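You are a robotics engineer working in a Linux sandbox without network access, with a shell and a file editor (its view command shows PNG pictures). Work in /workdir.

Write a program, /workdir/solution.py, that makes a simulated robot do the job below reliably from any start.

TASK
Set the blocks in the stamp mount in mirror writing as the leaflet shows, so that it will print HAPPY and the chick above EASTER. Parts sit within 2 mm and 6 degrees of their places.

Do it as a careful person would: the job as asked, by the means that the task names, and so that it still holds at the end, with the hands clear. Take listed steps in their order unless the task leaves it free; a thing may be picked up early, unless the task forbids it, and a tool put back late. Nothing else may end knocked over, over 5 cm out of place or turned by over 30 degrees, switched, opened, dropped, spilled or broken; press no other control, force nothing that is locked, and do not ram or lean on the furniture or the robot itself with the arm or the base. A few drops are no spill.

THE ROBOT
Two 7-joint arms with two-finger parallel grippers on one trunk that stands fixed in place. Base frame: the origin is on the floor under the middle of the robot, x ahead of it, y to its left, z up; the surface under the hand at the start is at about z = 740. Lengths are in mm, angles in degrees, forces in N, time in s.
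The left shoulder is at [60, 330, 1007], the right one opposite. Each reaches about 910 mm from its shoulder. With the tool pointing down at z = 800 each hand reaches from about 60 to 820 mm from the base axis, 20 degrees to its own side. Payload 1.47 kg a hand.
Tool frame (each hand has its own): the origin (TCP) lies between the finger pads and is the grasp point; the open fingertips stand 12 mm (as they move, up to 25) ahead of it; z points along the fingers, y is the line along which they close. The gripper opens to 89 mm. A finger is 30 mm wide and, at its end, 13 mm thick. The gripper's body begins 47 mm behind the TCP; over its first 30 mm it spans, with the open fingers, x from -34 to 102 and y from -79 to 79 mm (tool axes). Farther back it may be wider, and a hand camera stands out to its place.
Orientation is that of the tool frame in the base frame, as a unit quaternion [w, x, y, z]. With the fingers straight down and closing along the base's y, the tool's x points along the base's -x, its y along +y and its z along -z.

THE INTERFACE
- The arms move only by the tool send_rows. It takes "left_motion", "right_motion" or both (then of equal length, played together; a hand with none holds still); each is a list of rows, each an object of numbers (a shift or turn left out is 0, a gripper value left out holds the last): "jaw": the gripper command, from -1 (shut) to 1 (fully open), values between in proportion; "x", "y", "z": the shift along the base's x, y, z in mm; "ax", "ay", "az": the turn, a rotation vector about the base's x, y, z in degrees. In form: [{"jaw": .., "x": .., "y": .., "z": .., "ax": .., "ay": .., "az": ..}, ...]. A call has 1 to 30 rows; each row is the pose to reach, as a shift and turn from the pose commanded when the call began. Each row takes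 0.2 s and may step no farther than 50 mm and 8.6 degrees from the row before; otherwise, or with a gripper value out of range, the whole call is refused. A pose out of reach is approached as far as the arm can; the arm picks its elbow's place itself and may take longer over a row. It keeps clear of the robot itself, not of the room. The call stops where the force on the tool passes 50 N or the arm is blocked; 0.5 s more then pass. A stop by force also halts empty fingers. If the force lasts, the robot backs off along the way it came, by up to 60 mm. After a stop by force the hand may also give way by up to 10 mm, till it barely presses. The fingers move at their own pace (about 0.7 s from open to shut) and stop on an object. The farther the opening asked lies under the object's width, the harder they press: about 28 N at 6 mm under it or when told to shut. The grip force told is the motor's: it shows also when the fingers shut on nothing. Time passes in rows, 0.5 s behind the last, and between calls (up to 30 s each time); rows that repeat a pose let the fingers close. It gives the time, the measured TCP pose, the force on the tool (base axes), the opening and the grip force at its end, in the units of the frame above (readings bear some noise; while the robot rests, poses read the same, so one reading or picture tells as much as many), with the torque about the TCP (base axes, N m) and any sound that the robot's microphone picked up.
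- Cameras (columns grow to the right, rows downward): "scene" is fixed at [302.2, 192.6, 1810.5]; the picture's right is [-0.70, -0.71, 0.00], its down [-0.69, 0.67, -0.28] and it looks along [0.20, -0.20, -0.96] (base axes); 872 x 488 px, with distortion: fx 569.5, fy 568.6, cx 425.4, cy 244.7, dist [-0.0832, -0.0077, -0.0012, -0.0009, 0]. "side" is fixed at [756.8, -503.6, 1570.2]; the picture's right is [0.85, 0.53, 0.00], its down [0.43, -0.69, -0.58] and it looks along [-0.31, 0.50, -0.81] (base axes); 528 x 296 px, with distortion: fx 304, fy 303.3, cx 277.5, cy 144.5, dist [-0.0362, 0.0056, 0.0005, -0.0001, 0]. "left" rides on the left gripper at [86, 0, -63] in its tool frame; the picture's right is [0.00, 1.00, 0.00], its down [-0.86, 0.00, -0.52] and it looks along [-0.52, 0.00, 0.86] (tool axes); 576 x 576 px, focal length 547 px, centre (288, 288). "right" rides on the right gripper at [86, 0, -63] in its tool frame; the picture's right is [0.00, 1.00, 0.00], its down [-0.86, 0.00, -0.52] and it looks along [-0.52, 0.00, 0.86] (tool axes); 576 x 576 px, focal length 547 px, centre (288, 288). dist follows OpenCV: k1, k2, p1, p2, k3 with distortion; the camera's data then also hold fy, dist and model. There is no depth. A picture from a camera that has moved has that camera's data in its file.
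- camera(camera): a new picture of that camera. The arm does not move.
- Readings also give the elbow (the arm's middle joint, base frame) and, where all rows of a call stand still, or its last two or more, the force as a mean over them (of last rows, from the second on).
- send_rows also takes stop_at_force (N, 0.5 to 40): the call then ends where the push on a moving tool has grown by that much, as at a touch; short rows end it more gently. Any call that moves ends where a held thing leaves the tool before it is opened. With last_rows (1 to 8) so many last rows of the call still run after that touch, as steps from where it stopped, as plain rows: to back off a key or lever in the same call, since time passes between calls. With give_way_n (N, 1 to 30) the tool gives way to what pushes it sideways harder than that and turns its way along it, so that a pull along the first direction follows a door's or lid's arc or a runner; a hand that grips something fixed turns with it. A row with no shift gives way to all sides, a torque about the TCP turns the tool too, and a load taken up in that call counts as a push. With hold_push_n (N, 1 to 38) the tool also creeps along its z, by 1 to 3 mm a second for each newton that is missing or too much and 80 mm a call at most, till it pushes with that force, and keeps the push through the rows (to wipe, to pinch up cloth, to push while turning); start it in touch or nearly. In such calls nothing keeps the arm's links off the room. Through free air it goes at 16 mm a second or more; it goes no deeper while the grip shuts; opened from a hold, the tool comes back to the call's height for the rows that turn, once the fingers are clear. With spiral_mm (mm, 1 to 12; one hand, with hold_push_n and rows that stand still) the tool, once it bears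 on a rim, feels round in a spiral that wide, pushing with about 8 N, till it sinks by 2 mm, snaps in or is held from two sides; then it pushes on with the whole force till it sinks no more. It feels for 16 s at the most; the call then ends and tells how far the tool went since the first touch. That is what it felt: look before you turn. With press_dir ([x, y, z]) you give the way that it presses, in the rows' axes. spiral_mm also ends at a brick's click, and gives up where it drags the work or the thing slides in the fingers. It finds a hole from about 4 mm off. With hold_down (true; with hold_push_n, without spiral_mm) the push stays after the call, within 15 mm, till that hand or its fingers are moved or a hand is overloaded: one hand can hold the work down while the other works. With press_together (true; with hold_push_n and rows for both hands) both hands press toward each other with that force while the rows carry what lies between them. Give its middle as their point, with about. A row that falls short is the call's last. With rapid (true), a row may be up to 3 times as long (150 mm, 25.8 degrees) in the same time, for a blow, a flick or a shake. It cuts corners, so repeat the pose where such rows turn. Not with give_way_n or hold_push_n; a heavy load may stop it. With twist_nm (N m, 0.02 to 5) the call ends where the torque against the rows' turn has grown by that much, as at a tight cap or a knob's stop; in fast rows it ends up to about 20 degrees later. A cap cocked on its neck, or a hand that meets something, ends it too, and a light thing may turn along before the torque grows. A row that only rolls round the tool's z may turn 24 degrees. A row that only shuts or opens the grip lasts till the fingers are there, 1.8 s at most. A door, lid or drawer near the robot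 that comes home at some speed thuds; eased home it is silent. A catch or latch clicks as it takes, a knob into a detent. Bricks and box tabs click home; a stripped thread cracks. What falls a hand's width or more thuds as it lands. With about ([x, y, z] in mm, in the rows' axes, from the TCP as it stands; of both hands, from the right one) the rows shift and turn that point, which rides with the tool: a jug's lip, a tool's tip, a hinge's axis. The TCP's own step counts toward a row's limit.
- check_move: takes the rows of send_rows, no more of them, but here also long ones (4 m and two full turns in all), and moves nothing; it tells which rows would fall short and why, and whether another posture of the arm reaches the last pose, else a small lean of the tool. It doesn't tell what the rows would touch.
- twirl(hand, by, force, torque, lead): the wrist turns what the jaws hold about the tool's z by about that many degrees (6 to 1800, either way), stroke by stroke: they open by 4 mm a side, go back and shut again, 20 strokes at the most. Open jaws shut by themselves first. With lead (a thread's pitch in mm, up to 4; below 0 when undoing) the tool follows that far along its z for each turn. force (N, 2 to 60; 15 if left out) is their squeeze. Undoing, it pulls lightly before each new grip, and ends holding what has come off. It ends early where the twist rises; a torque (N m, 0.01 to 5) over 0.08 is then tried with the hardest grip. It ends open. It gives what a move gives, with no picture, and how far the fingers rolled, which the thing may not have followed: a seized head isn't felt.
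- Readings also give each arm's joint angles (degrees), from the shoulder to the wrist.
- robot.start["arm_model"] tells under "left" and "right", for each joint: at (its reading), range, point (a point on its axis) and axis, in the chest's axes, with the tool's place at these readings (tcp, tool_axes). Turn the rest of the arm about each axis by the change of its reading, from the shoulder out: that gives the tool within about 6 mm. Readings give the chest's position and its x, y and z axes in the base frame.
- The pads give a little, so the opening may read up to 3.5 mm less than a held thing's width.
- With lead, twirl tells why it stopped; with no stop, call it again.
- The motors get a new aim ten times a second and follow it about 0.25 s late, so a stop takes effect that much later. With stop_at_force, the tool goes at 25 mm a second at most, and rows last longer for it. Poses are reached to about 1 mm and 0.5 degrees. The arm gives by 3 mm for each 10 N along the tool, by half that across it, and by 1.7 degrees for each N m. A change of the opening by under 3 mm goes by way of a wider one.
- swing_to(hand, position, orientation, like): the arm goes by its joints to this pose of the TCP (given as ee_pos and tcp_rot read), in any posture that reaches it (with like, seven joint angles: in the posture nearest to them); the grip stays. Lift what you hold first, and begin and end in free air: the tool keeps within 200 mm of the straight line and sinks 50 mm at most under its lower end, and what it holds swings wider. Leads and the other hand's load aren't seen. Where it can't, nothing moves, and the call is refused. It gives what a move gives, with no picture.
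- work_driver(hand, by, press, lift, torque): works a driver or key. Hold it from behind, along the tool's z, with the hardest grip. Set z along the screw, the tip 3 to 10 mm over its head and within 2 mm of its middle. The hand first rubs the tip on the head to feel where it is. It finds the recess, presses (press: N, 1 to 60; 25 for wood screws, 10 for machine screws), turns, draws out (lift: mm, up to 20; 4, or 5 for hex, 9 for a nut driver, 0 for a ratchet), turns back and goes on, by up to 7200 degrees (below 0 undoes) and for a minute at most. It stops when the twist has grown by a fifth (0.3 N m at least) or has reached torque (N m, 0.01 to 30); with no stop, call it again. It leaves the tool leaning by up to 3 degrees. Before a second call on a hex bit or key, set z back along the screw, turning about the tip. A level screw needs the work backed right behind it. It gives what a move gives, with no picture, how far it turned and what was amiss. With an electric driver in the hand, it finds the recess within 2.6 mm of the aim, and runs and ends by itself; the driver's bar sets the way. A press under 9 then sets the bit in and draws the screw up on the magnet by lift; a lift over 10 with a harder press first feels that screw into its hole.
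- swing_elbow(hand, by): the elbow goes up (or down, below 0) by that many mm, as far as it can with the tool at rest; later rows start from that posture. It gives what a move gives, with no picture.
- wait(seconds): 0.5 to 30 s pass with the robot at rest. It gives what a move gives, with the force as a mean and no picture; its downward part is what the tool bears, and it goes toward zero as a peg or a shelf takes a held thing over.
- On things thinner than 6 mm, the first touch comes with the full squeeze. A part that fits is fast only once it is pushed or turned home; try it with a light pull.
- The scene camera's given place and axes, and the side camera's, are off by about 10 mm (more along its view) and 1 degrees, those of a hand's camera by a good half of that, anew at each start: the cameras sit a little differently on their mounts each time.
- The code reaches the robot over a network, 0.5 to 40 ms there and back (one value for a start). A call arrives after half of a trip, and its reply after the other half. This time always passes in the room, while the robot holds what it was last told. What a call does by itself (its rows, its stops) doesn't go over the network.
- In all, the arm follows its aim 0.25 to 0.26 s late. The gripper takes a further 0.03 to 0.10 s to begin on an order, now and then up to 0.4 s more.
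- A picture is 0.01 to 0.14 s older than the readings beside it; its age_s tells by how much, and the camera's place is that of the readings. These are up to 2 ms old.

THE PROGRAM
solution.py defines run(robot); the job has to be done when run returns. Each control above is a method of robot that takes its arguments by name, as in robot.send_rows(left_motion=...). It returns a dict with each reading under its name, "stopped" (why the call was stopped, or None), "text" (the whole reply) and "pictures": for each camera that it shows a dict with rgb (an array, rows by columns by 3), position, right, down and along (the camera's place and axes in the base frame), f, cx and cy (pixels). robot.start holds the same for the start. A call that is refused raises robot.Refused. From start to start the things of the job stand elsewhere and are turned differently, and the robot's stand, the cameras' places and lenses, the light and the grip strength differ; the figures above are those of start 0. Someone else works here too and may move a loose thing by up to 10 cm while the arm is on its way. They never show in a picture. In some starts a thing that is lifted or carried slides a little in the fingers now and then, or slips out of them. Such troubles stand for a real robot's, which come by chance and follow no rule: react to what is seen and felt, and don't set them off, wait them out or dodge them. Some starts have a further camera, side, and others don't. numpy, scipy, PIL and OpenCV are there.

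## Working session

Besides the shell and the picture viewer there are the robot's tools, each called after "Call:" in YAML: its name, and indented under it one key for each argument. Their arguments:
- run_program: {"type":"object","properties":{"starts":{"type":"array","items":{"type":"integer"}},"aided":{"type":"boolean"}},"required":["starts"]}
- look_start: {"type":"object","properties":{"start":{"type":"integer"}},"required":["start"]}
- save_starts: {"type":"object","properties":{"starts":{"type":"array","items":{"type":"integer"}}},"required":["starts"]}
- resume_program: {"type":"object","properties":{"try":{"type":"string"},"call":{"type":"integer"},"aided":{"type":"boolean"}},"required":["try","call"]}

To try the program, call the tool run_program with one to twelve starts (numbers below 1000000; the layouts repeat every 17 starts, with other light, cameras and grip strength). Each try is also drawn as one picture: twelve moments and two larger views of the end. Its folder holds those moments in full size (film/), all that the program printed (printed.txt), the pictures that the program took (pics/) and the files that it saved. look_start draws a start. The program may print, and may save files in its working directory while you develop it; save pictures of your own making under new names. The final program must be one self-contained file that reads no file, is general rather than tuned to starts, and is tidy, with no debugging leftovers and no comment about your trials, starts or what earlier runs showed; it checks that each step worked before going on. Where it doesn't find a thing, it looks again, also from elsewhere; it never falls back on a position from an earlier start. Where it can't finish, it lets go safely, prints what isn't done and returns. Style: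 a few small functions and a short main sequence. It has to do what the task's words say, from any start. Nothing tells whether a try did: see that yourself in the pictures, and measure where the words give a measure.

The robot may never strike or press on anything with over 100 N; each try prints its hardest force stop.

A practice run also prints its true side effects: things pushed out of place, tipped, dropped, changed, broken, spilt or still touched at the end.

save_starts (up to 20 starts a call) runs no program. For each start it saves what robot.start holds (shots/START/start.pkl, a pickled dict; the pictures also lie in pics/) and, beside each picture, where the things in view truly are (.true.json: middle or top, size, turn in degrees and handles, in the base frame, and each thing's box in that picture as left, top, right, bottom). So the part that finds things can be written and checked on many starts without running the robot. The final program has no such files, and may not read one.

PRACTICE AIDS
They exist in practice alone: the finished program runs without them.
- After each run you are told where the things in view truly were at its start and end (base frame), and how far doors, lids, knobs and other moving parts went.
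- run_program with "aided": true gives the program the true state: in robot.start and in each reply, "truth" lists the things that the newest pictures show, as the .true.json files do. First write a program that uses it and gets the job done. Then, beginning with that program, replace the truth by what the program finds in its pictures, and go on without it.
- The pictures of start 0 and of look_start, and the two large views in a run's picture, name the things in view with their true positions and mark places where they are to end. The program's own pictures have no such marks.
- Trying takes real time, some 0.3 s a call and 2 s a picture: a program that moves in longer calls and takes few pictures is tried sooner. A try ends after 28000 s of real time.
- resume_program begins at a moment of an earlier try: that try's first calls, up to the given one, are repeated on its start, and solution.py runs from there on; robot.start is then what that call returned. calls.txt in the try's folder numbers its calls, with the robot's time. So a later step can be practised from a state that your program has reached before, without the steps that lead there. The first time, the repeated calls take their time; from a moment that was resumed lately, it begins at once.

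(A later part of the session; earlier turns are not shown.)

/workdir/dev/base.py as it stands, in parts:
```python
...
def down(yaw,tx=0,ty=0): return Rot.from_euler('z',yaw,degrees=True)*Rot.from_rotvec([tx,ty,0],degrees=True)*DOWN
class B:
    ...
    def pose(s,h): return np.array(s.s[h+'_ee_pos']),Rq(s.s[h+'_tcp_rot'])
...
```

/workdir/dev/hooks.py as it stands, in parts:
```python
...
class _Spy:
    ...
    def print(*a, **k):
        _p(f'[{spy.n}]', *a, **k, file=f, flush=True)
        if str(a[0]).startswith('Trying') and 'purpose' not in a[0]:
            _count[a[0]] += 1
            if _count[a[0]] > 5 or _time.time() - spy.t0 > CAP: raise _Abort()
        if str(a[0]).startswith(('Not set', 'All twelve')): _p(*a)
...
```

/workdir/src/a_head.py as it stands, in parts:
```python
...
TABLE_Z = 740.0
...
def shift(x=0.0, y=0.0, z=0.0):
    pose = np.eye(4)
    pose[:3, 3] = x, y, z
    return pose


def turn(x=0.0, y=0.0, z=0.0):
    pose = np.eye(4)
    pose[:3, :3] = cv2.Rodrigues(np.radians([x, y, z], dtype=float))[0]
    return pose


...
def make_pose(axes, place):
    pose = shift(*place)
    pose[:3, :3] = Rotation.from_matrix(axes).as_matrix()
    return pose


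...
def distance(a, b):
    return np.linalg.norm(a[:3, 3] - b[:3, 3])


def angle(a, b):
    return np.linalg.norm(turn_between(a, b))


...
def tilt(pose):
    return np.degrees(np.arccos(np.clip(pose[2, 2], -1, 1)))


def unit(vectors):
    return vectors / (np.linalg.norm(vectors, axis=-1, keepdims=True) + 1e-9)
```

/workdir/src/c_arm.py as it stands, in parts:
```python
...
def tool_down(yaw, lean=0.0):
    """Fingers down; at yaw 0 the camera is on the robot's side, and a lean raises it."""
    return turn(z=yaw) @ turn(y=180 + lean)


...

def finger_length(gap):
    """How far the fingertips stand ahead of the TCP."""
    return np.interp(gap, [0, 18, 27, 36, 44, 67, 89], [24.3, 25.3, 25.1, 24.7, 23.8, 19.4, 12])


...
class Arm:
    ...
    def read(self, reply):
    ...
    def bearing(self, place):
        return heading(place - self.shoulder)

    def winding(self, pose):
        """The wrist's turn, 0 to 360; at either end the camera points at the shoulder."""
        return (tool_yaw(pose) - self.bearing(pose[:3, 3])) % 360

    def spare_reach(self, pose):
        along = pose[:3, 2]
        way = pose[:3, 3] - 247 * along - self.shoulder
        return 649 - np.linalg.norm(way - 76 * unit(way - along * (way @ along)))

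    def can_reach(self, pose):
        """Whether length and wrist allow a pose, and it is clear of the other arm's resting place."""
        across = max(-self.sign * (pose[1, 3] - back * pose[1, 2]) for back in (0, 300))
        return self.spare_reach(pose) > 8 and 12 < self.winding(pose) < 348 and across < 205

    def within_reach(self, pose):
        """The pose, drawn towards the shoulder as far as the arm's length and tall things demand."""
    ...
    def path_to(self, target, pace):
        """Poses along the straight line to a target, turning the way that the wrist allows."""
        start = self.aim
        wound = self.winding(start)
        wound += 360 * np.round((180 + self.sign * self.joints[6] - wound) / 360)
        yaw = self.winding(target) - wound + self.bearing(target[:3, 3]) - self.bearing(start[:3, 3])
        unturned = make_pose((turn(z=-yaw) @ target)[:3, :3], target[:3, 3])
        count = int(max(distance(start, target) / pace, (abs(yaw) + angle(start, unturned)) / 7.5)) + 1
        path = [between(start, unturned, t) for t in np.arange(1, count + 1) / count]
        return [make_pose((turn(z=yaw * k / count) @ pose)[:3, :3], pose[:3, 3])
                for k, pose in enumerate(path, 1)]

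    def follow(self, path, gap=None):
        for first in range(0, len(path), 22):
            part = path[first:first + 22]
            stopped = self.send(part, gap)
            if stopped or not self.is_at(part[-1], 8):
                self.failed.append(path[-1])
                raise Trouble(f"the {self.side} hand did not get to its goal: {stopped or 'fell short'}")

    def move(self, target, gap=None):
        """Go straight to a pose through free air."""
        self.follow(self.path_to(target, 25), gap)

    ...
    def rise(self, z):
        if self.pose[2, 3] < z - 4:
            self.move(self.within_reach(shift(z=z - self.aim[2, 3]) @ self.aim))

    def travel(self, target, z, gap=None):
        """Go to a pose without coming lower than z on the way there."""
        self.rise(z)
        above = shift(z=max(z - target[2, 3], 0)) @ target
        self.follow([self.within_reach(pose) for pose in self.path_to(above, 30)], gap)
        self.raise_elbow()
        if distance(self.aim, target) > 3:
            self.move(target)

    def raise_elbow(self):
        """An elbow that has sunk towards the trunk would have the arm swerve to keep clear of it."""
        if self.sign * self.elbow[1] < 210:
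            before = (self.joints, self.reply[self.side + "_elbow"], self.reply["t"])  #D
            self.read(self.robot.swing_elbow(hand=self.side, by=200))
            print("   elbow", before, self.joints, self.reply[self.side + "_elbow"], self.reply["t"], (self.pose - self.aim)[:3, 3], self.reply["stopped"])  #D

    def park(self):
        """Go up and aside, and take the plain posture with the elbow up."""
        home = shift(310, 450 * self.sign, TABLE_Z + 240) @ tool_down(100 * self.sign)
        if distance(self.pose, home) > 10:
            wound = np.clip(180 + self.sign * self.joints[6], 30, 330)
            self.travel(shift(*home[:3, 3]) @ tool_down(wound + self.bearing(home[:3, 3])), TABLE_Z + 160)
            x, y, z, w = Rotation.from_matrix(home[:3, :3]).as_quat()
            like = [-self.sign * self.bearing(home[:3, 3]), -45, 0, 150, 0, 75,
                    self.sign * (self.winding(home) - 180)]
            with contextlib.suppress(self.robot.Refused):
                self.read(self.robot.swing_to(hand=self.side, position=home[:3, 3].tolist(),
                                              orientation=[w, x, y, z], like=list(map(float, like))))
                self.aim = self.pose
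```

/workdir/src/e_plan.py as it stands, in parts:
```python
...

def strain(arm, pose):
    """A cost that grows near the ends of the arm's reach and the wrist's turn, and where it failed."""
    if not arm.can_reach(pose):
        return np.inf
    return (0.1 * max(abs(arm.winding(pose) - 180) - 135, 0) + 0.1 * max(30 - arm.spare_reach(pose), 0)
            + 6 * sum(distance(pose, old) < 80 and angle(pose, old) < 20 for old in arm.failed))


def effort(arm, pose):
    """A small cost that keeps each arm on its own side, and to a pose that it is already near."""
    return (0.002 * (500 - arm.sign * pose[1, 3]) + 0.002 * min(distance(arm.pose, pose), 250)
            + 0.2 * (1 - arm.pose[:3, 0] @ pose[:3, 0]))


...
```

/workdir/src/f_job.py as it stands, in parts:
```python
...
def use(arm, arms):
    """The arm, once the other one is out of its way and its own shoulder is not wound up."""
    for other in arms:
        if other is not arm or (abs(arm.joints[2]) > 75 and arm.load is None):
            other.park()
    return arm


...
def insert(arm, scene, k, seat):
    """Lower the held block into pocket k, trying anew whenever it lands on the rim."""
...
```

```bash
cd /workdir && python3 - <<'E'
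import sys; sys.path.insert(0,'dev'); from ed import *
sub('src/c_arm.py','''def finger_length''','''def straightened(pose):
    """The nearest pose with the fingers straight down."""
    way = unit(np.cross(pose[:3, 2], [0, 0, -1]))
    return make_pose((turn(*(180 - tilt(pose)) * way) @ pose)[:3, :3], pose[:3, 3])


def finger_length''')
sub('src/c_arm.py','''        wound += 360 * np.round((180 + self.sign * self.joints[6] - wound) / 360)
''','''        wound += 360 * np.trunc((180 + self.sign * self.joints[6] - wound) / 270)
''')
cut('src/c_arm.py','    def travel','    def raise_elbow','''    def travel(self, target, z, gap=None):
        """Go to a pose without coming lower than z on the way, and without much lean while far from it."""
        self.rise(z)
        above = shift(z=max(z - target[2, 3], 0)) @ target
        detour = [straightened(pose) for pose in (self.aim, above) if tilt(pose) < 155]
        for goal in (detour if angle(self.aim, above) > 25 else []) + [above]:
            self.follow([self.within_reach(pose) for pose in self.path_to(goal, 30)], gap)
        self.raise_elbow()
        if distance(self.aim, target) > 3:
            self.move(target)

''')
cut('src/c_arm.py','    def park',None,'''    def is_contorted(self):
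        """Whether the upper arm or the forearm is wound up, or the wrist bent backwards."""
        return abs(self.joints[2]) > 75 or abs(self.joints[4]) > 100 or self.joints[5] < 0

    def swing(self, pose):
        """Go to a pose by the joints, into the plain posture with the elbow up."""
        x, y, z, w = Rotation.from_matrix(pose[:3, :3]).as_quat()
        like = [-self.sign * self.bearing(pose[:3, 3]), -45, 0, 150, 0, 75, self.sign * (self.winding(pose) - 180)]
        self.read(self.robot.swing_to(hand=self.side, position=pose[:3, 3].tolist(),
                                      orientation=[w, x, y, z], like=list(map(float, like))))
        self.aim = self.pose

    def park(self):
        """Go up and aside, on a straight line as far as the joints allow."""
        home = shift(310, 450 * self.sign, TABLE_Z + 240) @ tool_down(100 * self.sign)
        if distance(self.pose, home) < 10:
            return
        self.rise(TABLE_Z + 160)
        wound = self.winding(self.aim) + self.sign * (np.clip(self.joints[6], -150, 150) - self.joints[6])
        with contextlib.suppress(Trouble):
            self.travel(shift(*home[:3, 3]) @ tool_down(wound + self.bearing(home[:3, 3])), TABLE_Z + 160)
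        with contextlib.suppress(self.robot.Refused):
            self.swing(home)
''')
sub('src/f_job.py','''    """The arm, once the other one is out of its way and its own shoulder is not wound up."""''','''    """The arm, once the other one is out of its way and it has a plain posture itself."""''')
sub('src/f_job.py','(abs(arm.joints[2]) > 75 and arm.load is None)','(arm.is_contorted() and arm.load is None)')
cut('src/e_plan.py','def strain','def effort','''def strain(arm, pose):
    """A cost that grows near the ends of the arm's reach and the wrist's turn, where the hand comes
    in line with the forearm, and where something failed."""
    if not arm.can_reach(pose):
        return np.inf
    outward = pose[:2, 2] @ unit((pose[:3, 3] - arm.shoulder)[:2])
    return (0.1 * max(abs(arm.winding(pose) - 180) - 135, 0) + 0.1 * max(30 - arm.spare_reach(pose), 0)
            + 30 * max(outward - 0.4, 0)
            + 6 * sum(distance(pose, old) < 80 and angle(pose, old) < 20 for old in arm.failed))


''')
E
grep -n -B3 -A12 "is not between\|slipped out\|does not go\|Y is not" runs/016_start{0,4,5}/debug.txt | grep -v "search\|free \|  spot" | cut -c11-230 | head -150
```

```text
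tart0/debug.txt-101-[289]       seated Y 0.99 [0.09 0.52 0.01] 0.2 0.99
tart0/debug.txt-102-[296] * 5 right [ 540.28 -101.68  763.  ] -93 0 cost 1.4 0.4 direct True [  3.4  20.4  24.2 111.4 -10.5  50.3 -54.5]
tart0/debug.txt-103-[299]    grip 18.6 [0.35 1.19 1.  ]
tart0/debug.txt:104:[299] Trying again, as * is not between the fingers.
tart0/debug.txt-106-[308] * 5 right [635.38 -96.28 763.  ] -91 0 cost 1.4 0.4 direct True [  5.8  37.1  22.1  85.6 -15.2  60.2 -57.4]
tart0/debug.txt-107-[311]    grip 26.9 [ 1.44 -0.52 -0.2 ]
tart0/debug.txt-108-[315] CHAOS * [568.   24.4 858.8] ([580.0, -17.0, 758.0], 96.0, 90)
tart0/debug.txt-109-[315] Trying again, as * was dropped on purpose.
tart0/debug.txt-115-[335]    elbow (array([ 38.8,  54.2,  10.1,  44.3, -20.2,  98.1, -37. ]), [262.8, 153.6, 1137.6], 505.2) [ 38.8  54.2  10.1  44.4 -20.2  98.1 -36.9] [262.8, 153.6, 1137.6] 506.1 [ 1.02 -0.57  0.34] No

tart0/debug.txt-205-[556] S 8 right [482.86 -92.17 764.4 ] -103 180 cost 50.8 0.9 direct False [ 29.5  10.3  -0.7 123.    0.   46.9 131.3]
tart0/debug.txt-206-[559]    grip 26.7 [ 0.84 -0.17 -0.6 ]
tart0/debug.txt-207-[560]    set down [ 510.78 -184.68  763.93] 89.94846820676851 180.0 179.80401197848502
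tart0/debug.txt:208:[562] Trying again, as S slipped out of the fingers.
tart0/debug.txt-218-[590]    by colour S [ 506.76 -187.66  757.03] 0.78 (array([ 508.68, -189.32,  764.08]), 176)
tart0/debug.txt-219-[595]    body S 0.77
tart0/debug.txt-220-[595] S 8 right [ 508.68 -189.32  764.4 ] -89 180 cost 33.7 3.0 direct False [  7.8   9.9  -7.7 129.1  42.7  50.1  59. ]
tart0/debug.txt-221-[598]    grip 27.3 [-0.72  0.57 -0.23]
tart0/debug.txt:222:[599] Trying again, as S slipped out of the fingers.
tart0/debug.txt-232-[625]    by colour S [ 499.76 -187.65  757.05] 0.78 (array([ 505.38, -189.48,  763.8 ]), 177)
tart0/debug.txt-233-[630]    body S 0.76
tart0/debug.txt-234-[630] S 8 right [ 505.38 -189.48  764.4 ] 92 180 cost 33.7 3.0 direct False [  3.7   9.8  -3.6 129.1  41.3  50.3  58.3]

tart4/debug.txt-105-[299]    by colour Y [ 371.72 -168.11  757.34] 0.44 (array([ 373.96, -174.54,  757.75]), 82)
tart4/debug.txt-106-[304]    body Y -0.22
tart4/debug.txt:107:[304] Trying again, as Y is not where it was.
tart4/debug.txt-110-[316]    elbow (array([-39. , -36.5,  51.2, 142.3,  30.4,  65.9,  64.2]), [-30.0, -204.8, 1261.3], 537.3) [  5.7 -22.7  12.  143.9   5.2  58.4  85.5] [-6.4, -326.5, 1298.9] 538.8 [-0.5  -0.45  0.39] N
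tart4/debug.txt-118-[333]    by colour Y [ 371.72 -168.11  757.34] 0.42 (array([ 374.16, -174.49,  757.6 ]), 82)
tart4/debug.txt-119-[337]    body Y 0.38

tart4/debug.txt-182-[504] E 6 right [ 412.38 -171.8   762.72] -65 0 cost 0.8 0.0 direct True [ 10.9  -6.1  13.4 143.2   2.   42.7 -92.4]
tart4/debug.txt-183-[507]    grip 18.9 [-0.88 -1.1  -0.32]
tart4/debug.txt:184:[507] Trying again, as E is not between the fingers.
tart4/debug.txt-186-[516] E 6 right [ 572.89 -106.29  762.72] 46 0 cost 0.9 0.0 direct True [ 12.5  24.1  12.3 104.3  -6.5  52.1 -19. ]
tart4/debug.txt-187-[519]    grip 26.7 [-0.09  0.39 -0.02]
tart4/debug.txt-189-[523]    hold [ 0.13 -0.01 28.08] slid [ 0.46 -0.01  0.  ] [ 0.   -0.   -0.09] 0.78 0.91
tart4/debug.txt-190-[523]    mount [ 0.25  0.65 -0.19] 0.83 [-0.   -0.    0.02]
tart4/debug.txt-192-[526]    hold [ 0.13  0.01 28.08] slid [0.   0.02 0.  ] [-0.   -0.    0.17] 0.87 0.92
tart4/debug.txt-193-[526]    mount [ 0.21  1.13 -0.54] 0.95 [-0.   -0.    0.02]
tart4/debug.txt-194-[529]    insert [-0.06  0.6   0.73] [  0.14   0.1  -14.57] tool [-0.15 -0.22]
tart4/debug.txt-195-[534]    mount [ 0.15  0.7  -0.18] 0.9 [-0.   -0.    0.06]
tart4/debug.txt-196-[534]       seated E 0.97 [ 0.03  0.32 -0.04] 0.1 0.97

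tart5/debug.txt-188-[466]    insert [0.69 0.44 0.14] [-0.61 -0.26 -3.86] tool [0.11 0.59]
tart5/debug.txt-189-[467]    wiggle [ 0.79 -1.96 -4.06] tool [ 1.8  -0.81] None [0.7, -0.4, 5.9]
tart5/debug.txt-190-[468]    spiral [-1.91 -1.16 -3.76] tool [1.01 1.89] stopped in row 4 (left hand): it sank and bears again, or is held from two sides; the commanded pose is now the measured one
tart5/debug.txt:191:[469] Trying again, as T does not go into its pocket.
tart5/debug.txt-192-[470]    set down [380.75 155.38 762.99] 89.97404911872135 0.0 177.71959492373452
tart5/debug.txt-193-[479] T 9 left [380.66 151.48 762.6 ] -90 0 cost 1.3 0.4 direct True [ -8.8 -12.5  37.1 147.   10.6  44.  -70.2]
tart5/debug.txt-194-[482]    grip 27.1 [-0.86  1.22  0.2 ]
tart5/debug.txt-195-[486] CHAOS T [375.8  74.9 858.5] ([380.0, 122.0, 764.0], -100.0, 0)
tart5/debug.txt-196-[486] Trying again, as T was dropped on purpose.
tart5/debug.txt-198-[494] T 9 left [379.42 122.13 762.6 ] -100 0 cost 1.3 0.4 direct True [ -7.3  -9.3  39.9 144.5   8.5  43.1 -74.1]
tart5/debug.txt-199-[497]    grip 26.9 [ 0.25 -1.98 -1.5 ]
tart5/debug.txt-201-[501]    hold [ 1.08 -0.13 26.6 ] slid [ 0.02 -0.13  0.  ] [ 0.   -0.   -0.38] 0.82 0.9
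tart5/debug.txt-202-[501]    mount [-1.29 -0.   -0.03] 0.99 [ 0.   -0.    0.17]
```

```bash
cd /workdir && sed -n 168,215p runs/016_start5/debug.txt | cut -c1-200; grep -h "insert\|wiggle\|spiral\|  home" runs/016_start*/debug.txt | cut -c1-130 | grep -B1 "wiggle\|spiral"; ls runs/016_start5
```

```text
[439] T 9 left [439.93 320.54 762.6 ] 3 0 cost 0.9 0.4 direct True [-26.4  -8.8  27.8 145.3   6.2  42.8  -0.6]
[442]    grip 27.0 [ 0.66  0.32 -0.6 ]
[446]    free [ 1.71 -0.17 28.16] [-0.44 -0.17  0.64] [ 0.71  0.2  -0.25] 0.82
[446]    hold [ 2.35 -0.11 27.52] slid [ 0.2  -0.11  0.  ] [ 0.01  0.   -1.01] 0.82 0.91
[446]    mount [ 0.05  0.   -0.23] 0.98 [-0.   -0.   -0.08]
[449]    free [-0.23 -0.12 29.22] [-2.58 -0.01  1.7 ] [ 0.02 -2.01 -0.08] 0.67
[449]    hold [-0.23 -0.12 29.22] slid [-2.58 -0.01  1.7 ] [ 0.02 -2.01 -0.08] 0.67 0.9
[449]    mount [ 0.26 -0.06 -0.32] 0.84 [-0.   -0.   -0.04]
[452]    insert [ 0.22 -0.81 -0.31] [ 1.12 -0.71 -3.81] tool [ 0.54 -1.15]
[453]    wiggle [ 1.12 -1.01 -3.91] tool [ 0.83 -1.16] None [-0.6, 0.0, 4.2]
[454]    spiral [-3.38  0.99 -3.51] tool [-1.08  3.37] stopped in row 4 (left hand): it sank and bears again, or is held from two sides; the commanded pose is now the measured one
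[457]    free [ 0.95 -0.02 28.7 ] [ 1.17  0.09 -0.52] [-0.21  1.88  0.17] 0.78
[457]    hold [-0.22 -0.11 29.19] slid [ 0.01  0.01 -0.03] [-0.01  0.    0.12] 0.78 0.91
[457]    mount [-1.07 -0.07 -0.18] 0.83 [ 0.   -0.    0.17]
[459]    insert [ 0.3  -0.31  0.38] [ 0.2  -0.61 -3.82] tool [ 0.46 -0.23]
[460]    wiggle [ 0.1  -1.91 -4.02] tool [ 1.75 -0.14] None [1.2, 1.8, 4.1]
[461]    spiral [-2.1   0.49 -4.32] tool [-0.64  2.08] stopped in row 4 (left hand): it sank and bears again, or is held from two sides; the commanded pose is now the measured one
[464]    free [ 1.58 -0.01 28.05] [ 1.8   0.1  -1.14] [-0.37  2.54  0.45] 0.72
[464]    hold [-0.35 -0.21 29.15] slid [-0.14 -0.1  -0.04] [-0.02 -0.    0.52] 0.72 0.9
[464]    mount [-1.06  0.01 -0.41] 0.91 [ 0.   -0.    0.15]
[466]    insert [0.69 0.44 0.14] [-0.61 -0.26 -3.86] tool [0.11 0.59]
[467]    wiggle [ 0.79 -1.96 -4.06] tool [ 1.8  -0.81] None [0.7, -0.4, 5.9]
[468]    spiral [-1.91 -1.16 -3.76] tool [1.01 1.89] stopped in row 4 (left hand): it sank and bears again, or is held from two sides; the commanded pose is now the measured one
[469] Trying again, as T does not go into its pocket.
[470]    set down [380.75 155.38 762.99] 89.97404911872135 0.0 177.71959492373452
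[479] T 9 left [380.66 151.48 762.6 ] -90 0 cost 1.3 0.4 direct True [ -8.8 -12.5  37.1 147.   10.6  44.  -70.2]
[482]    grip 27.1 [-0.86  1.22  0.2 ]
[486] CHAOS T [375.8  74.9 858.5] ([380.0, 122.0, 764.0], -100.0, 0)
[486] Trying again, as T was dropped on purpose.
[490]    search [375.8  74.9 777.6] 90 []
[494] T 9 left [379.42 122.13 762.6 ] -100 0 cost 1.3 0.4 direct True [ -7.3  -9.3  39.9 144.5   8.5  43.1 -74.1]
[497]    grip 26.9 [ 0.25 -1.98 -1.5 ]
[501]    free [ 0.36 -0.1  27.33] [-0.7  -0.1   0.73] [ 0.18  0.31 -0.03] 0.82
[501]    hold [ 1.08 -0.13 26.6 ] slid [ 0.02 -0.13  0.  ] [ 0.   -0.   -0.38] 0.82 0.9
[501]    mount [-1.29 -0.   -0.03] 0.99 [ 0.   -0.    0.17]
[504]    free [-0.06 -0.07 27.61] [-1.14  0.06  1.  ] [0.07 0.01 0.04] 0.73
[504]    hold [ 1.11 -0.11 26.61] slid [0.03 0.02 0.  ] [ 0.    0.   -0.11] 0.73 0.9
[504]    mount [-1.33  0.02 -0.41] 0.82 [ 0.   -0.    0.14]
[506]    insert [ 0.28  0.22 -0.92] [  0.48   0.42 -14.82] tool [-0.42 -0.51]
[511]    mount [-1.35  0.35 -0.25] 1.0 [ 0.   -0.    0.14]
[511]       seated T 0.99 [ 0.23  0.17 -0.04] 0.4 0.97
[517] E 10 right [ 508.21 -133.79  762.6 ] 152 0 cost 1.3 0.4 direct True [-18.   15.6  43.2 121.4 -14.2  48.1  61.7]
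[520]    grip 26.9 [ 0.33 -0.02  0.6 ]
[524] CHAOS E [451.7 -66.5 860.6] ([490.0, -78.0, 758.0], -6.0, 90)
[524] Trying again, as E was dropped on purpose.
[528]    search [451.7 -66.5 777.6] 90 ['E']
[533]    search [451.7 -66.5 777.6] 180 ['E']
[536]    search [451.7 -66.5 777.6] 270 ['E']
[100]    insert [-0.71  0.11 -0.01] [ 0.39  0.31 -4.11] tool [-0.31 -0.4 ]
[101]    wiggle [  0.19   0.61 -15.21] tool [-0.6  -0.21] None [-0.3, -1.0, 5.4]
--
[283]    insert [ 0.1  -0.33  0.41] [ 0.7   0.17 -4.09] tool [-0.16 -0.7 ]
[284]    wiggle [  0.7    0.37 -15.79] tool [-0.34 -0.7 ] None [-1.0, 0.9, 4.5]
--
[479]    insert [ 0.14 -0.4  -0.63] [  0.14  -0.4  -10.93] tool [ 0.62 -0.14]
[480]    wiggle [  0.34  -0.4  -11.03] tool [ 0.63 -0.34] None [-1.1, -0.9, 4.1]
[481]    home [  0.24  -0.4  -11.03]
[482]    spiral [ -0.46  -1.   -11.53] tool [1.23 0.47] None
--
[105]    insert [-0.33  0.84  0.35] [-0.13  1.34 -2.45] tool [ 1.34 -0.09]
[106]    wiggle [ 1.37  1.34 -2.55] tool [1.32 1.41] None [-0.6, -0.3, 3.6]
[107]    spiral [  0.37  -1.16 -15.55] tool [-1.16  0.45] stopped in row 4 (right hand): it sank and bears again, or is held from 
--
[169]    insert [0.49 0.67 0.36] [ 0.39 -1.23 -2.94] tool [ 1.23 -0.39]
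[170]    wiggle [ 1.09 -1.93 -3.04] tool [ 1.93 -1.09] None [0.7, -0.7, 4.5]
[171]    spiral [  1.19   1.47 -15.64] tool [-1.49 -1.23] stopped in row 4 (left hand): it sank and bears again, or is held from t
--
[269]    insert [-0.63  0.01  0.46] [-0.93 -1.09 -2.14] tool [1.09 0.92]
[270]    wiggle [ -0.33   0.11 -14.84] tool [-0.14  0.27] None [-0.4, 2.1, 4.9]
--
[510]    insert [ 0.19 -0.3  -0.79] [ 0.39 -0.8  -4.49] tool [-0.79  0.42]
[511]    wiggle [  0.49  -0.6  -15.89] tool [-0.55  0.57] None [-2.1, 2.1, 4.4]
--
[123]    insert [-0.26  0.09  0.21] [ 0.14 -0.91 -4.49] tool [ 0.73 -0.13]
[124]    wiggle [ 0.74 -2.51 -4.49] tool [ 2.33 -0.74] None [0.0, 0.2, 5.5]
[125]    spiral [ -1.66   1.79 -19.49] tool [-2.56  1.7 ] stopped in row 4 (left hand): it sank and bears again, or is held from t
[147]    insert [ 0.84 -0.26  0.18] [ 0.64 -0.16 -3.52] tool [ 0.15 -0.66]
[148]    wiggle [  0.44  -1.06 -15.32] tool [ 1.03 -0.52] None [-0.4, 2.7, 4.9]
--
[275]    insert [-0.56 -0.18  0.49] [ 0.14  0.22 -3.81] tool [0.21 0.16]
[276]    wiggle [  0.74   0.32 -15.01] tool [0.28 0.8 ] None [-1.8, -1.1, 1.4]
[313]    insert [-0.91  0.63 -0.86] [ 0.29  0.53 -3.66] tool [0.52 0.3 ]
[314]    wiggle [ -0.21   0.43 -14.86] tool [ 0.38 -0.17] None [-1.4, -1.1, 5.5]
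--
[426]    insert [0.75 0.29 0.05] [ 0.15  0.09 -3.65] tool [0.08 0.16]
[427]    wiggle [  0.25   0.19 -14.95] tool [0.14 0.29] None [-0.3, -1.4, 4.7]
[452]    insert [ 0.22 -0.81 -0.31] [ 1.12 -0.71 -3.81] tool [ 0.54 -1.15]
[453]    wiggle [ 1.12 -1.01 -3.91] tool [ 0.83 -1.16] None [-0.6, 0.0, 4.2]
[454]    spiral [-3.38  0.99 -3.51] tool [-1.08  3.37] stopped in row 4 (left hand): it sank and bears again, or is held from two 
[459]    insert [ 0.3  -0.31  0.38] [ 0.2  -0.61 -3.82] tool [ 0.46 -0.23]
[460]    wiggle [ 0.1  -1.91 -4.02] tool [ 1.75 -0.14] None [1.2, 1.8, 4.1]
[461]    spiral [-2.1   0.49 -4.32] tool [-0.64  2.08] stopped in row 4 (left hand): it sank and bears again, or is held from two 
[466]    insert [0.69 0.44 0.14] [-0.61 -0.26 -3.86] tool [0.11 0.59]
[467]    wiggle [ 0.79 -1.96 -4.06] tool [ 1.8  -0.81] None [0.7, -0.4, 5.9]
[468]    spiral [-1.91 -1.16 -3.76] tool [1.01 1.89] stopped in row 4 (left hand): it sank and bears again, or is held from two si
calls.txt
debug.txt
film.png
log.pkl
printed.txt
solution.py
states.pkl
```

```bash
cd /workdir && python3 - <<'E'
import glob,re,numpy as np
np.set_printoptions(precision=2,suppress=True,linewidth=200)
F=[]
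for d in sorted(glob.glob('runs/01[2-6]_*')):
    lines=open(d+'/debug.txt').read().split('\n')
    for i,l in enumerate(lines):
        if '   free' in l:
            v=[np.array([float(x) for x in s.split()]) for s in re.findall(r'\[([^\]]*)\]',l)[1:]]
            sup=float(l.split()[-1]); F.append(np.r_[v[1],v[2],sup])
            if abs(v[1][2])>1.3 or np.linalg.norm(v[2])>2.5 or abs(v[1][0]+1.15*v[1][2])>1.5:
                print(d[5:],l[:120]); print('           ',lines[i+1][:130]); 
                nxt=[x for x in lines[i:i+8] if 'insert' in x]
                if nxt: print('           ',nxt[0][:100])
F=np.array(F); print(len(F),F.mean(0),F.std(0))
E
```

```text
012_start2 [218]    free [ 1.19 -0.42 29.95] [-1.34 -0.42  1.64] [ 0.27  0.91 -0.21] 0.71
            [218]    hold [ 1.19 -0.42 29.95] slid [-1.34 -0.42  1.64] [ 0.27  0.91 -0.21] 0.71 0.85
            [223]    insert [-0.41  0.39 -0.26] [ 0.49  0.69 -5.16] tool [-0.6  -0.53]
012_start2 [316]    free [ 1.71 -0.3  29.62] [-1.54 -0.03  1.59] [-0.24  0.23 -0.  ] 0.77
            [316]    hold [ 3.25 -0.29 28.04] slid [-0.   -0.02  0.  ] [ 0.    0.   -0.07] 0.77 0.91
            [318]    insert [-0.15  0.25 -0.38] [  0.25   0.15 -14.98] tool [-0.23 -0.28]
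012_start3 [132]    free [ 2.99 -0.15 33.4 ] [-1.44 -0.17  1.42] [-0.21 -0.11  0.07] 0.8
            [132]    hold [ 4.48  0.01 31.98] slid [ 0.05 -0.    0.  ] [-0.    0.    0.12] 0.8 0.92
            [134]    insert [0.08 0.23 0.67] [ -0.12  -0.37 -13.73] tool [0.33 0.06]
012_start3 [224]    free [-3.3   0.24 28.05] [-1.33  0.24  0.59] [ 0.21  3.13 -0.05] 0.82
            [224]    hold [-2.47  0.32 27.46] slid [-0.5   0.32  0.  ] [ 0.   -0.   -0.62] 0.82 0.83
            [229]    insert [ 0.76 -1.08 -0.22] [  0.26  -0.78 -14.92] tool [-0.79  0.33]
012_start3 [227]    free [-3.27  0.27 28.03] [-0.8  -0.05  0.57] [-0.01  3.19  0.18] 0.79
            [227]    hold [-2.47  0.33 27.46] slid [-0.01  0.01  0.  ] [ 0.    0.   -0.19] 0.79 0.83
            [229]    insert [ 0.76 -1.08 -0.22] [  0.26  -0.78 -14.92] tool [-0.79  0.33]
012_start6 [262]    free [ 0.56  0.13 31.12] [-2.47 -0.09  2.06] [ 0.06 -0.65  0.2 ] 0.78
            [262]    hold [ 0.56  0.13 31.12] slid [-2.47 -0.09  2.06] [ 0.06 -0.65  0.2 ] 0.78 0.9
            [264]    insert [-0.55 -0.53  0.49] [ 0.75  0.77 -4.51] tool [-0.82 -0.77]
012_start6 [311]    free [ 1.38  0.27 29.34] [-1.56 -0.03  1.47] [-0.17 -0.13  0.22] 0.81
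            [311]    hold [ 2.98  0.29 27.87] slid [ 0.04 -0.    0.  ] [-0.    0.    0.03] 0.81 0.92
            [313]    insert [-0.09 -0.17  0.69] [  0.01   0.03 -14.91] tool [-0.08 -0.  ]
012_start7 [327]    free [-3.77  0.22 29.14] [-1.52  0.22  0.59] [-0.01  2.88  0.04] 0.73
            [327]    hold [-3.23  0.32 28.55] slid [-0.97  0.32 -0.  ] [-0.    0.   -0.04] 0.73 0.88
            [332]    insert [ 0.35 -0.88  0.08] [ -0.35   0.32 -15.12] tool [ 0.4  -0.32]
012_start7 [330]    free [-4.02  0.17 29.4 ] [-0.79 -0.14  0.85] [0.15 3.08 0.08] 0.78
            [330]    hold [-3.2   0.33 28.55] slid [ 0.03  0.01 -0.  ] [0.   0.   0.01] 0.78 0.89
            [332]    insert [ 0.35 -0.88  0.08] [ -0.35   0.32 -15.12] tool [ 0.4  -0.32]
012_start9 [78]    free [-0.18  0.06 30.22] [-1.32  0.06  1.41] [0.13 0.05 0.03] 0.91
            [78]    hold [ 1.34  0.18 28.81] slid [0.2  0.18 0.  ] [-0.   -0.   -0.05] 0.91 0.86
            [83]    insert [ 0.28 -0.08 -0.28] [ -0.42   0.12 -14.68] tool [-0.11  0.37]
012_start9 [81]    free [-0.06  0.06 30.12] [-1.39 -0.12  1.31] [0.14 0.11 0.01] 0.9
            [81]    hold [ 1.32  0.06 28.81] slid [-0.02 -0.11  0.  ] [ 0.   -0.   -0.07] 0.9 0.85
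            [83]    insert [ 0.28 -0.08 -0.28] [ -0.42   0.12 -14.68] tool [-0.11  0.37]
012_start9 [104]    free [ 0.24 -0.03 30.07] [-2.17  0.25  1.46] [ 0.14 -2.56  0.05] 0.79
            [104]    hold [ 2.41 -0.24 28.61] slid [0.   0.04 0.  ] [ 0.    0.   -0.36] 0.79 0.94
            [106]    insert [0.35 0.44 0.91] [ 1.75 -0.26 -2.09] tool [ 0.24 -1.76]
012_start9 [158]    free [-3.72  0.01 31.58] [-0.2   0.01  3.18] [ 0.04 -0.2  -0.04] 0.67
            [158]    hold [-3.72  0.01 31.58] slid [-0.2   0.01  3.18] [ 0.04 -0.2  -0.04] 0.67 0.91
            [163]    insert [-0.79 -0.27  0.18] [ -0.29  -0.77 -15.82] tool [-0.87 -0.29]
012_start9 [225]    free [ 1.94  0.01 30.05] [-1.75  0.01  2.13] [ 0.37  0.19 -0.14] 0.72
            [225]    hold [ 1.94  0.01 30.05] slid [-1.75  0.01  2.13] [ 0.37  0.19 -0.14] 0.72 0.87
            [230]    insert [-0.49 -0.13  0.1 ] [-0.09  0.37 -4.2 ] tool [-0.37  0.06]
012_start9 [249]    free [-1.03  0.05 30.37] [-1.04  0.05  1.66] [-0.16  0.02  0.1 ] 0.88
            [249]    hold [-1.03  0.05 30.37] slid [-1.04  0.05  1.66] [-0.16  0.02  0.1 ] 0.88 0.89
            [254]    insert [-0.53  1.05 -0.  ] [  0.37   1.05 -16.6 ] tool [-1.06 -0.49]
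012_start9 [298]    free [-4.75  0.03 29.59] [-1.28  0.03  1.38] [-0.03 -0.28 -0.4 ] 0.85
            [298]    hold [-3.15  0.08 28.21] slid [0.31 0.08 0.  ] [ 0.  -0.  -0.4] 0.85 0.92
            [303]    insert [-0.56 -0.4   0.72] [ -0.46   0.1  -14.78] tool [ 0.07 -0.39]
012_start9 [347]    free [ 1.94  0.01 29.01] [-0.82  0.01  1.31] [ 0.18 -0.14 -0.17] 0.86
            [347]    hold [ 3.34  0.07 27.7 ] slid [0.58 0.07 0.  ] [-0.    0.   -0.05] 0.86 0.92
            [352]    insert [0.34 0.14 0.78] [ 0.54  0.34 -2.02] tool [-0.33 -0.54]
012_start9 [350]    free [ 2.45 -0.02 29.19] [-0.89 -0.09  1.48] [ 0.43  1.73 -0.19] 0.76
            [350]    hold [ 3.36  0.03 27.71] slid [ 0.02 -0.04  0.  ] [-0.    0.   -0.33] 0.76 0.91
            [352]    insert [0.34 0.14 0.78] [ 0.54  0.34 -2.02] tool [-0.33 -0.54]
013_start10 [202]    free [ 0.36 -0.11 29.14] [-2.07 -0.27  0.97] [ 0.2  -3.28 -0.31] 0.67
            [202]    hold [ 2.28  0.09 28.17] slid [-0.15 -0.07 -0.  ] [ 0.   -0.   -0.08] 0.67 0.89
            [204]    insert [-0.17  0.61 -0.15] [  0.13   0.51 -15.05] tool [-0.5  -0.15]
013_start11 [275]    free [ 4.2  -0.42 26.89] [ 1.2  -0.08 -1.82] [-0.16  6.17 -0.1 ] 0.69
            [275]    hold [ 4.2  -0.42 26.89] slid [ 1.2  -0.08 -1.82] [-0.16  6.17 -0.1 ] 0.69 0.87
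            [277]    insert [ 0.72  0.36 -0.49] [ 0.52 -0.54 -4.09] tool [ 0.96 -0.53]
013_start11 [324]    free [ 2.32 -0.3  31.1 ] [ 0.05 -0.3   2.89] [ 0.18 -0.07  0.13] 0.72
            [324]    hold [ 2.32 -0.3  31.1 ] slid [ 0.05 -0.3   2.89] [ 0.18 -0.07  0.13] 0.72 0.9
            [329]    insert [-0.69 -0.08  0.13] [-0.39  0.32 -1.97] tool [-0.33  0.37]
013_start12 [149]    free [ 1.93  0.16 29.11] [-1.1  -0.06  1.33] [-0.19  0.47 -0.01] 0.79
            [149]    hold [ 3.04  0.18 27.78] slid [ 0.01 -0.03  0.  ] [-0.    0.    0.01] 0.79 0.93
            [151]    insert [-0.14  0.55 -0.27] [ -0.14   0.45 -14.77] tool [-0.43  0.11]
013_start12 [170]    free [ 1.07  0.2  29.88] [-2.7  -0.11  2.22] [-0.12 -1.66 -0.07] 0.65
            [170]    hold [ 1.07  0.2  29.88] slid [-2.7  -0.11  2.22] [-0.12 -1.66 -0.07] 0.65 0.93
            [172]    insert [ 0.66 -0.53  0.23] [ 0.46 -0.33 -4.37] tool [ 0.22 -0.45]
013_start12 [217]    free [-1.18  0.18 29.9 ] [-1.03  0.18  1.42] [ 0.11 -0.06  0.03] 0.88
            [217]    hold [ 0.2   0.23 28.48] slid [0.35 0.23 0.  ] [-0.  -0.  -0.1] 0.88 0.91
            [222]    insert [0.05 0.23 0.13] [ 0.15  0.13 -3.67] tool [-0.13 -0.16]
013_start12 [241]    free [ 0.24  0.18 29.98] [-3.11 -0.09  2.71] [-0.22 -1.38  0.17] 0.7
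            [241]    hold [ 0.24  0.18 29.98] slid [-3.11 -0.09  2.71] [-0.22 -1.38  0.17] 0.7 0.92
            [243]    insert [-0.13  0.04 -0.1 ] [ 0.87 -0.16 -5.1 ] tool [ 0.07 -0.86]
013_start12 [397]    free [-1.03  0.38 31.08] [-3.92  0.2   3.  ] [-0.07 -2.84 -0.3 ] 0.77
            [397]    hold [-1.03  0.38 31.08] slid [-3.92  0.2   3.  ] [-0.07 -2.84 -0.3 ] 0.77 0.91
            [399]    insert [ 0.03 -0.18 -0.75] [ 0.43 -0.48 -5.55] tool [ 0.22 -0.41]
013_start12 [404]    free [ 2.37  0.26 28.56] [ 3.4  -0.12 -2.51] [-0.25  2.75 -0.05] 0.77
            [404]    hold [ 2.37  0.26 28.56] slid [ 3.4  -0.12 -2.51] [-0.25  2.75 -0.05] 0.77 0.93
            [406]    insert [0.55 0.54 0.56] [ -0.05  -0.96 -15.64] tool [0.99 0.16]
013_start8 [106]    free [ 2.    0.51 28.73] [-1.84 -0.    1.77] [-0.18 -0.48  0.1 ] 0.91
            [106]    hold [ 2.    0.51 28.73] slid [-1.84 -0.    1.77] [-0.18 -0.48  0.1 ] 0.91 0.9
            [108]    insert [ 0.55 -0.27  0.4 ] [ 0.55 -0.27 -3.8 ] tool [ 0.24 -0.54]
014_start13 [120]    free [ 1.46  0.21 28.39] [-2.04 -0.1   1.34] [ 0.05 -1.69 -0.11] 0.8
            [120]    hold [ 3.52  0.21 27.05] slid [ 0.03 -0.11 -0.  ] [-0.    0.   -0.16] 0.8 0.89
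            [123]    insert [ 0.42 -0.32 -0.69] [  0.02   0.18 -14.79] tool [-0.11 -0.09]
014_start13 [139]    free [ 2.78  0.17 30.1 ] [0.17 0.17 2.23] [-0.    0.27  0.29] 0.8
            [139]    hold [ 2.78  0.17 30.1 ] slid [0.17 0.17 2.23] [-0.    0.27  0.29] 0.8 0.93
            [144]    insert [ 0.22  0.75 -0.16] [ 0.52  0.15 -3.36] tool [-0.14 -0.53]
014_start13 [196]    free [ 3.01  0.14 31.9 ] [-0.2   0.14  3.84] [0.1  0.18 0.06] 0.79
            [196]    hold [ 3.01  0.14 31.9 ] slid [-0.2   0.14  3.84] [0.1  0.18 0.06] 0.79 0.93
            [201]    insert [-0.03 -0.26  0.11] [ -0.03   0.34 -14.89] tool [-0.3  -0.03]
014_start13 [239]    free [ 1.69  0.17 28.94] [-0.52 -0.06  0.68] [ 0.46  5.09 -0.03] 0.58
            [239]    hold [ 1.69  0.17 28.94] slid [-0.52 -0.06  0.68] [ 0.46  5.09 -0.03] 0.58 0.77
            [241]    insert [-0.04  0.3   0.  ] [  0.36   0.7  -15.  ] tool [ 0.61 -0.59]
014_start13 [349]    free [-2.57  0.06 26.71] [ 0.53  0.06 -1.44] [-0.06 -0.32 -0.22] 0.67
            [349]    hold [-3.8  -0.04 28.15] slid [-0.7  -0.04 -0.  ] [ 0.    0.   -0.03] 0.67 0.87
            [354]    insert [0.27 0.23 0.28] [  0.47  -0.07 -15.22] tool [-0.13  0.44]
014_start14 [185]    free [-4.44  0.06 28.72] [-1.39 -0.06  1.33] [-0.16  0.79  0.08] 0.84
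            [185]    hold [-3.07  0.13 27.39] slid [-0.02  0.02  0.  ] [ 0.   -0.    0.13] 0.84 0.84
            [187]    insert [ 0.2  -0.15  0.19] [ 0.2   0.55 -3.21] tool [0.55 0.22]
014_start14 [203]    free [-5.1   0.09 28.53] [-1.62  0.09  1.65] [-0.12  0.76  0.29] 0.65
            [203]    hold [-5.1   0.09 28.53] slid [-1.62  0.09  1.65] [-0.12  0.76  0.29] 0.65 0.66
            [208]    insert [ 0.25  0.45 -0.63] [ 0.55  0.65 -3.73] tool [0.69 0.57]
014_start14 [225]    free [-2.31  0.1  29.1 ] [-1.94  0.1   1.31] [-0.2   2.5   0.11] 0.74
            [225]    hold [-0.72  0.03 27.79] slid [-0.35  0.03  0.  ] [-0.    0.    0.53] 0.74 0.77
            [231]    insert [-0.95  0.55  0.24] [ -0.15  -0.25 -15.26] tool [-0.29 -0.07]
014_start14 [250]    free [ 1.05  0.31 29.66] [-1.49  0.11  1.38] [-0.26  0.35  0.22] 0.79
            [250]    hold [ 2.58  0.19 28.28] slid [ 0.04 -0.01  0.  ] [0.   0.   0.06] 0.79 0.89
            [252]    insert [-0.05  0.51  0.18] [ -0.35   0.41 -14.92] tool [-0.35  0.31]
014_start15 [182]    free [ 1.8   0.03 30.69] [-0.74  0.03  3.22] [-0.24 -0.03 -0.29] 0.75
            [182]    hold [ 1.8   0.03 30.69] slid [-0.74  0.03  3.22] [-0.24 -0.03 -0.29] 0.75 0.87
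            [187]    insert [-0.33  0.51  0.24] [ 0.67 -0.29 -4.66] tool [ 0.6 -0.7]
014_start15 [185]    free [ 2.52 -0.05 30.25] [ 0.73 -0.09 -0.44] [ 0.25  3.83 -0.08] 0.63
            [185]    hold [ 2.52 -0.05 30.25] slid [ 0.73 -0.09 -0.44] [ 0.25  3.83 -0.08] 0.63 0.84
            [187]    insert [-0.33  0.51  0.24] [ 0.67 -0.29 -4.66] tool [ 0.6 -0.7]
014_start16 [305]    free [-2.3   0.1  26.87] [ 1.9   0.32 -1.37] [-0.06  0.86 -0.01] 0.77
            [305]    hold [-4.24 -0.22 28.24] slid [-0.04 -0.   -0.  ] [0.   0.   0.01] 0.77 0.78
            [308]    insert [-0.5  -0.06 -0.29] [  0.3   -0.46 -15.09] tool [-0.44  0.38]
015_start1 [253]    free [-4.18  0.12 31.28] [-0.9   0.12  3.14] [ 0.01  0.34 -0.04] 0.92
            [253]    hold [-4.18  0.12 31.28] slid [-0.9   0.12  3.14] [ 0.01  0.34 -0.04] 0.92 0.92
            [258]    insert [-0.63 -0.19 -0.71] [  0.27  -0.09 -15.41] tool [-0.02  0.38]
015_start4 [634]    free [ 7.44 -0.23 29.72] [-0.23 -0.23  2.94] [ 0.08 -1.78 -0.07] 0.91
            [634]    hold [ 7.44 -0.23 29.72] slid [-0.23 -0.23  2.94] [ 0.08 -1.78 -0.07] 0.91 0.93
            [639]    insert [-0.45 -0.66  0.23] [ -0.15  -0.06 -15.17] tool [-0.42  0.07]
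015_start4 [863]    free [-2.27 -0.21 32.58] [ 0.65 -0.21  3.98] [-0.37  0.32 -0.15] 0.83
            [863]    hold [-2.27 -0.21 32.58] slid [ 0.65 -0.21  3.98] [-0.37  0.32 -0.15] 0.83 0.88
            [868]    insert [0.69 0.33 0.44] [ 1.09  0.33 -3.36] tool [0.38 1.12]
015_start5 [316]    free [ 0.68  0.48 28.51] [-2.26  0.27  1.21] [-0.33 -3.04  0.11] 0.7
            [316]    hold [ 2.71  0.28 27.3 ] slid [-0.24  0.07  0.  ] [ 0.   -0.    0.13] 0.7 0.91
            [319]    insert [-0.43  0.57 -0.97] [ -0.13   0.17 -14.77] tool [-0.18  0.05]
016_start0 [208]    free [ 1.04  0.07 28.44] [-2.16 -0.07  1.32] [-0.22 -2.49  0.14] 0.75
            [208]    hold [ 3.16  0.19 27.12] slid [-0.04  0.05  0.01] [-0.   -0.    0.03] 0.75 0.93
            [211]    insert [ 0.1   0.69 -1.38] [ -0.4    1.29 -15.58] tool [-1.34  0.36]
016_start0 [474]    free [-0.4   0.26 29.58] [-0.84  0.26  1.78] [-0.07  0.67  0.3 ] 0.8
            [474]    hold [-0.4   0.26 29.58] slid [-0.84  0.26  1.78] [-0.07  0.67  0.3 ] 0.8 0.91
            [479]    insert [ 0.14 -0.4  -0.63] [  0.14  -0.4  -10.93] tool [ 0.62 -0.14]
016_start4 [121]    free [ 0.52  0.3  28.37] [-2.49  0.21  1.79] [-0.26 -2.17  0.09] 0.82
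            [121]    hold [ 0.52  0.3  28.37] slid [-2.49  0.21  1.79] [-0.26 -2.17  0.09] 0.82 0.91
            [123]    insert [-0.26  0.09  0.21] [ 0.14 -0.91 -4.49] tool [ 0.73 -0.13]
016_start5 [449]    free [-0.23 -0.12 29.22] [-2.58 -0.01  1.7 ] [ 0.02 -2.01 -0.08] 0.67
            [449]    hold [-0.23 -0.12 29.22] slid [-2.58 -0.01  1.7 ] [ 0.02 -2.01 -0.08] 0.67 0.9
            [452]    insert [ 0.22 -0.81 -0.31] [ 1.12 -0.71 -3.81] tool [ 0.54 -1.15]
016_start5 [464]    free [ 1.58 -0.01 28.05] [ 1.8   0.1  -1.14] [-0.37  2.54  0.45] 0.72
            [464]    hold [-0.35 -0.21 29.15] slid [-0.14 -0.1  -0.04] [-0.02 -0.    0.52] 0.72 0.9
            [466]    insert [0.69 0.44 0.14] [-0.61 -0.26 -3.86] tool [0.11 0.59]
471 [-0.5   0.01  0.46 -0.03  0.13  0.01  0.81] [0.67 0.16 0.69 0.26 0.8  0.15 0.07]
```

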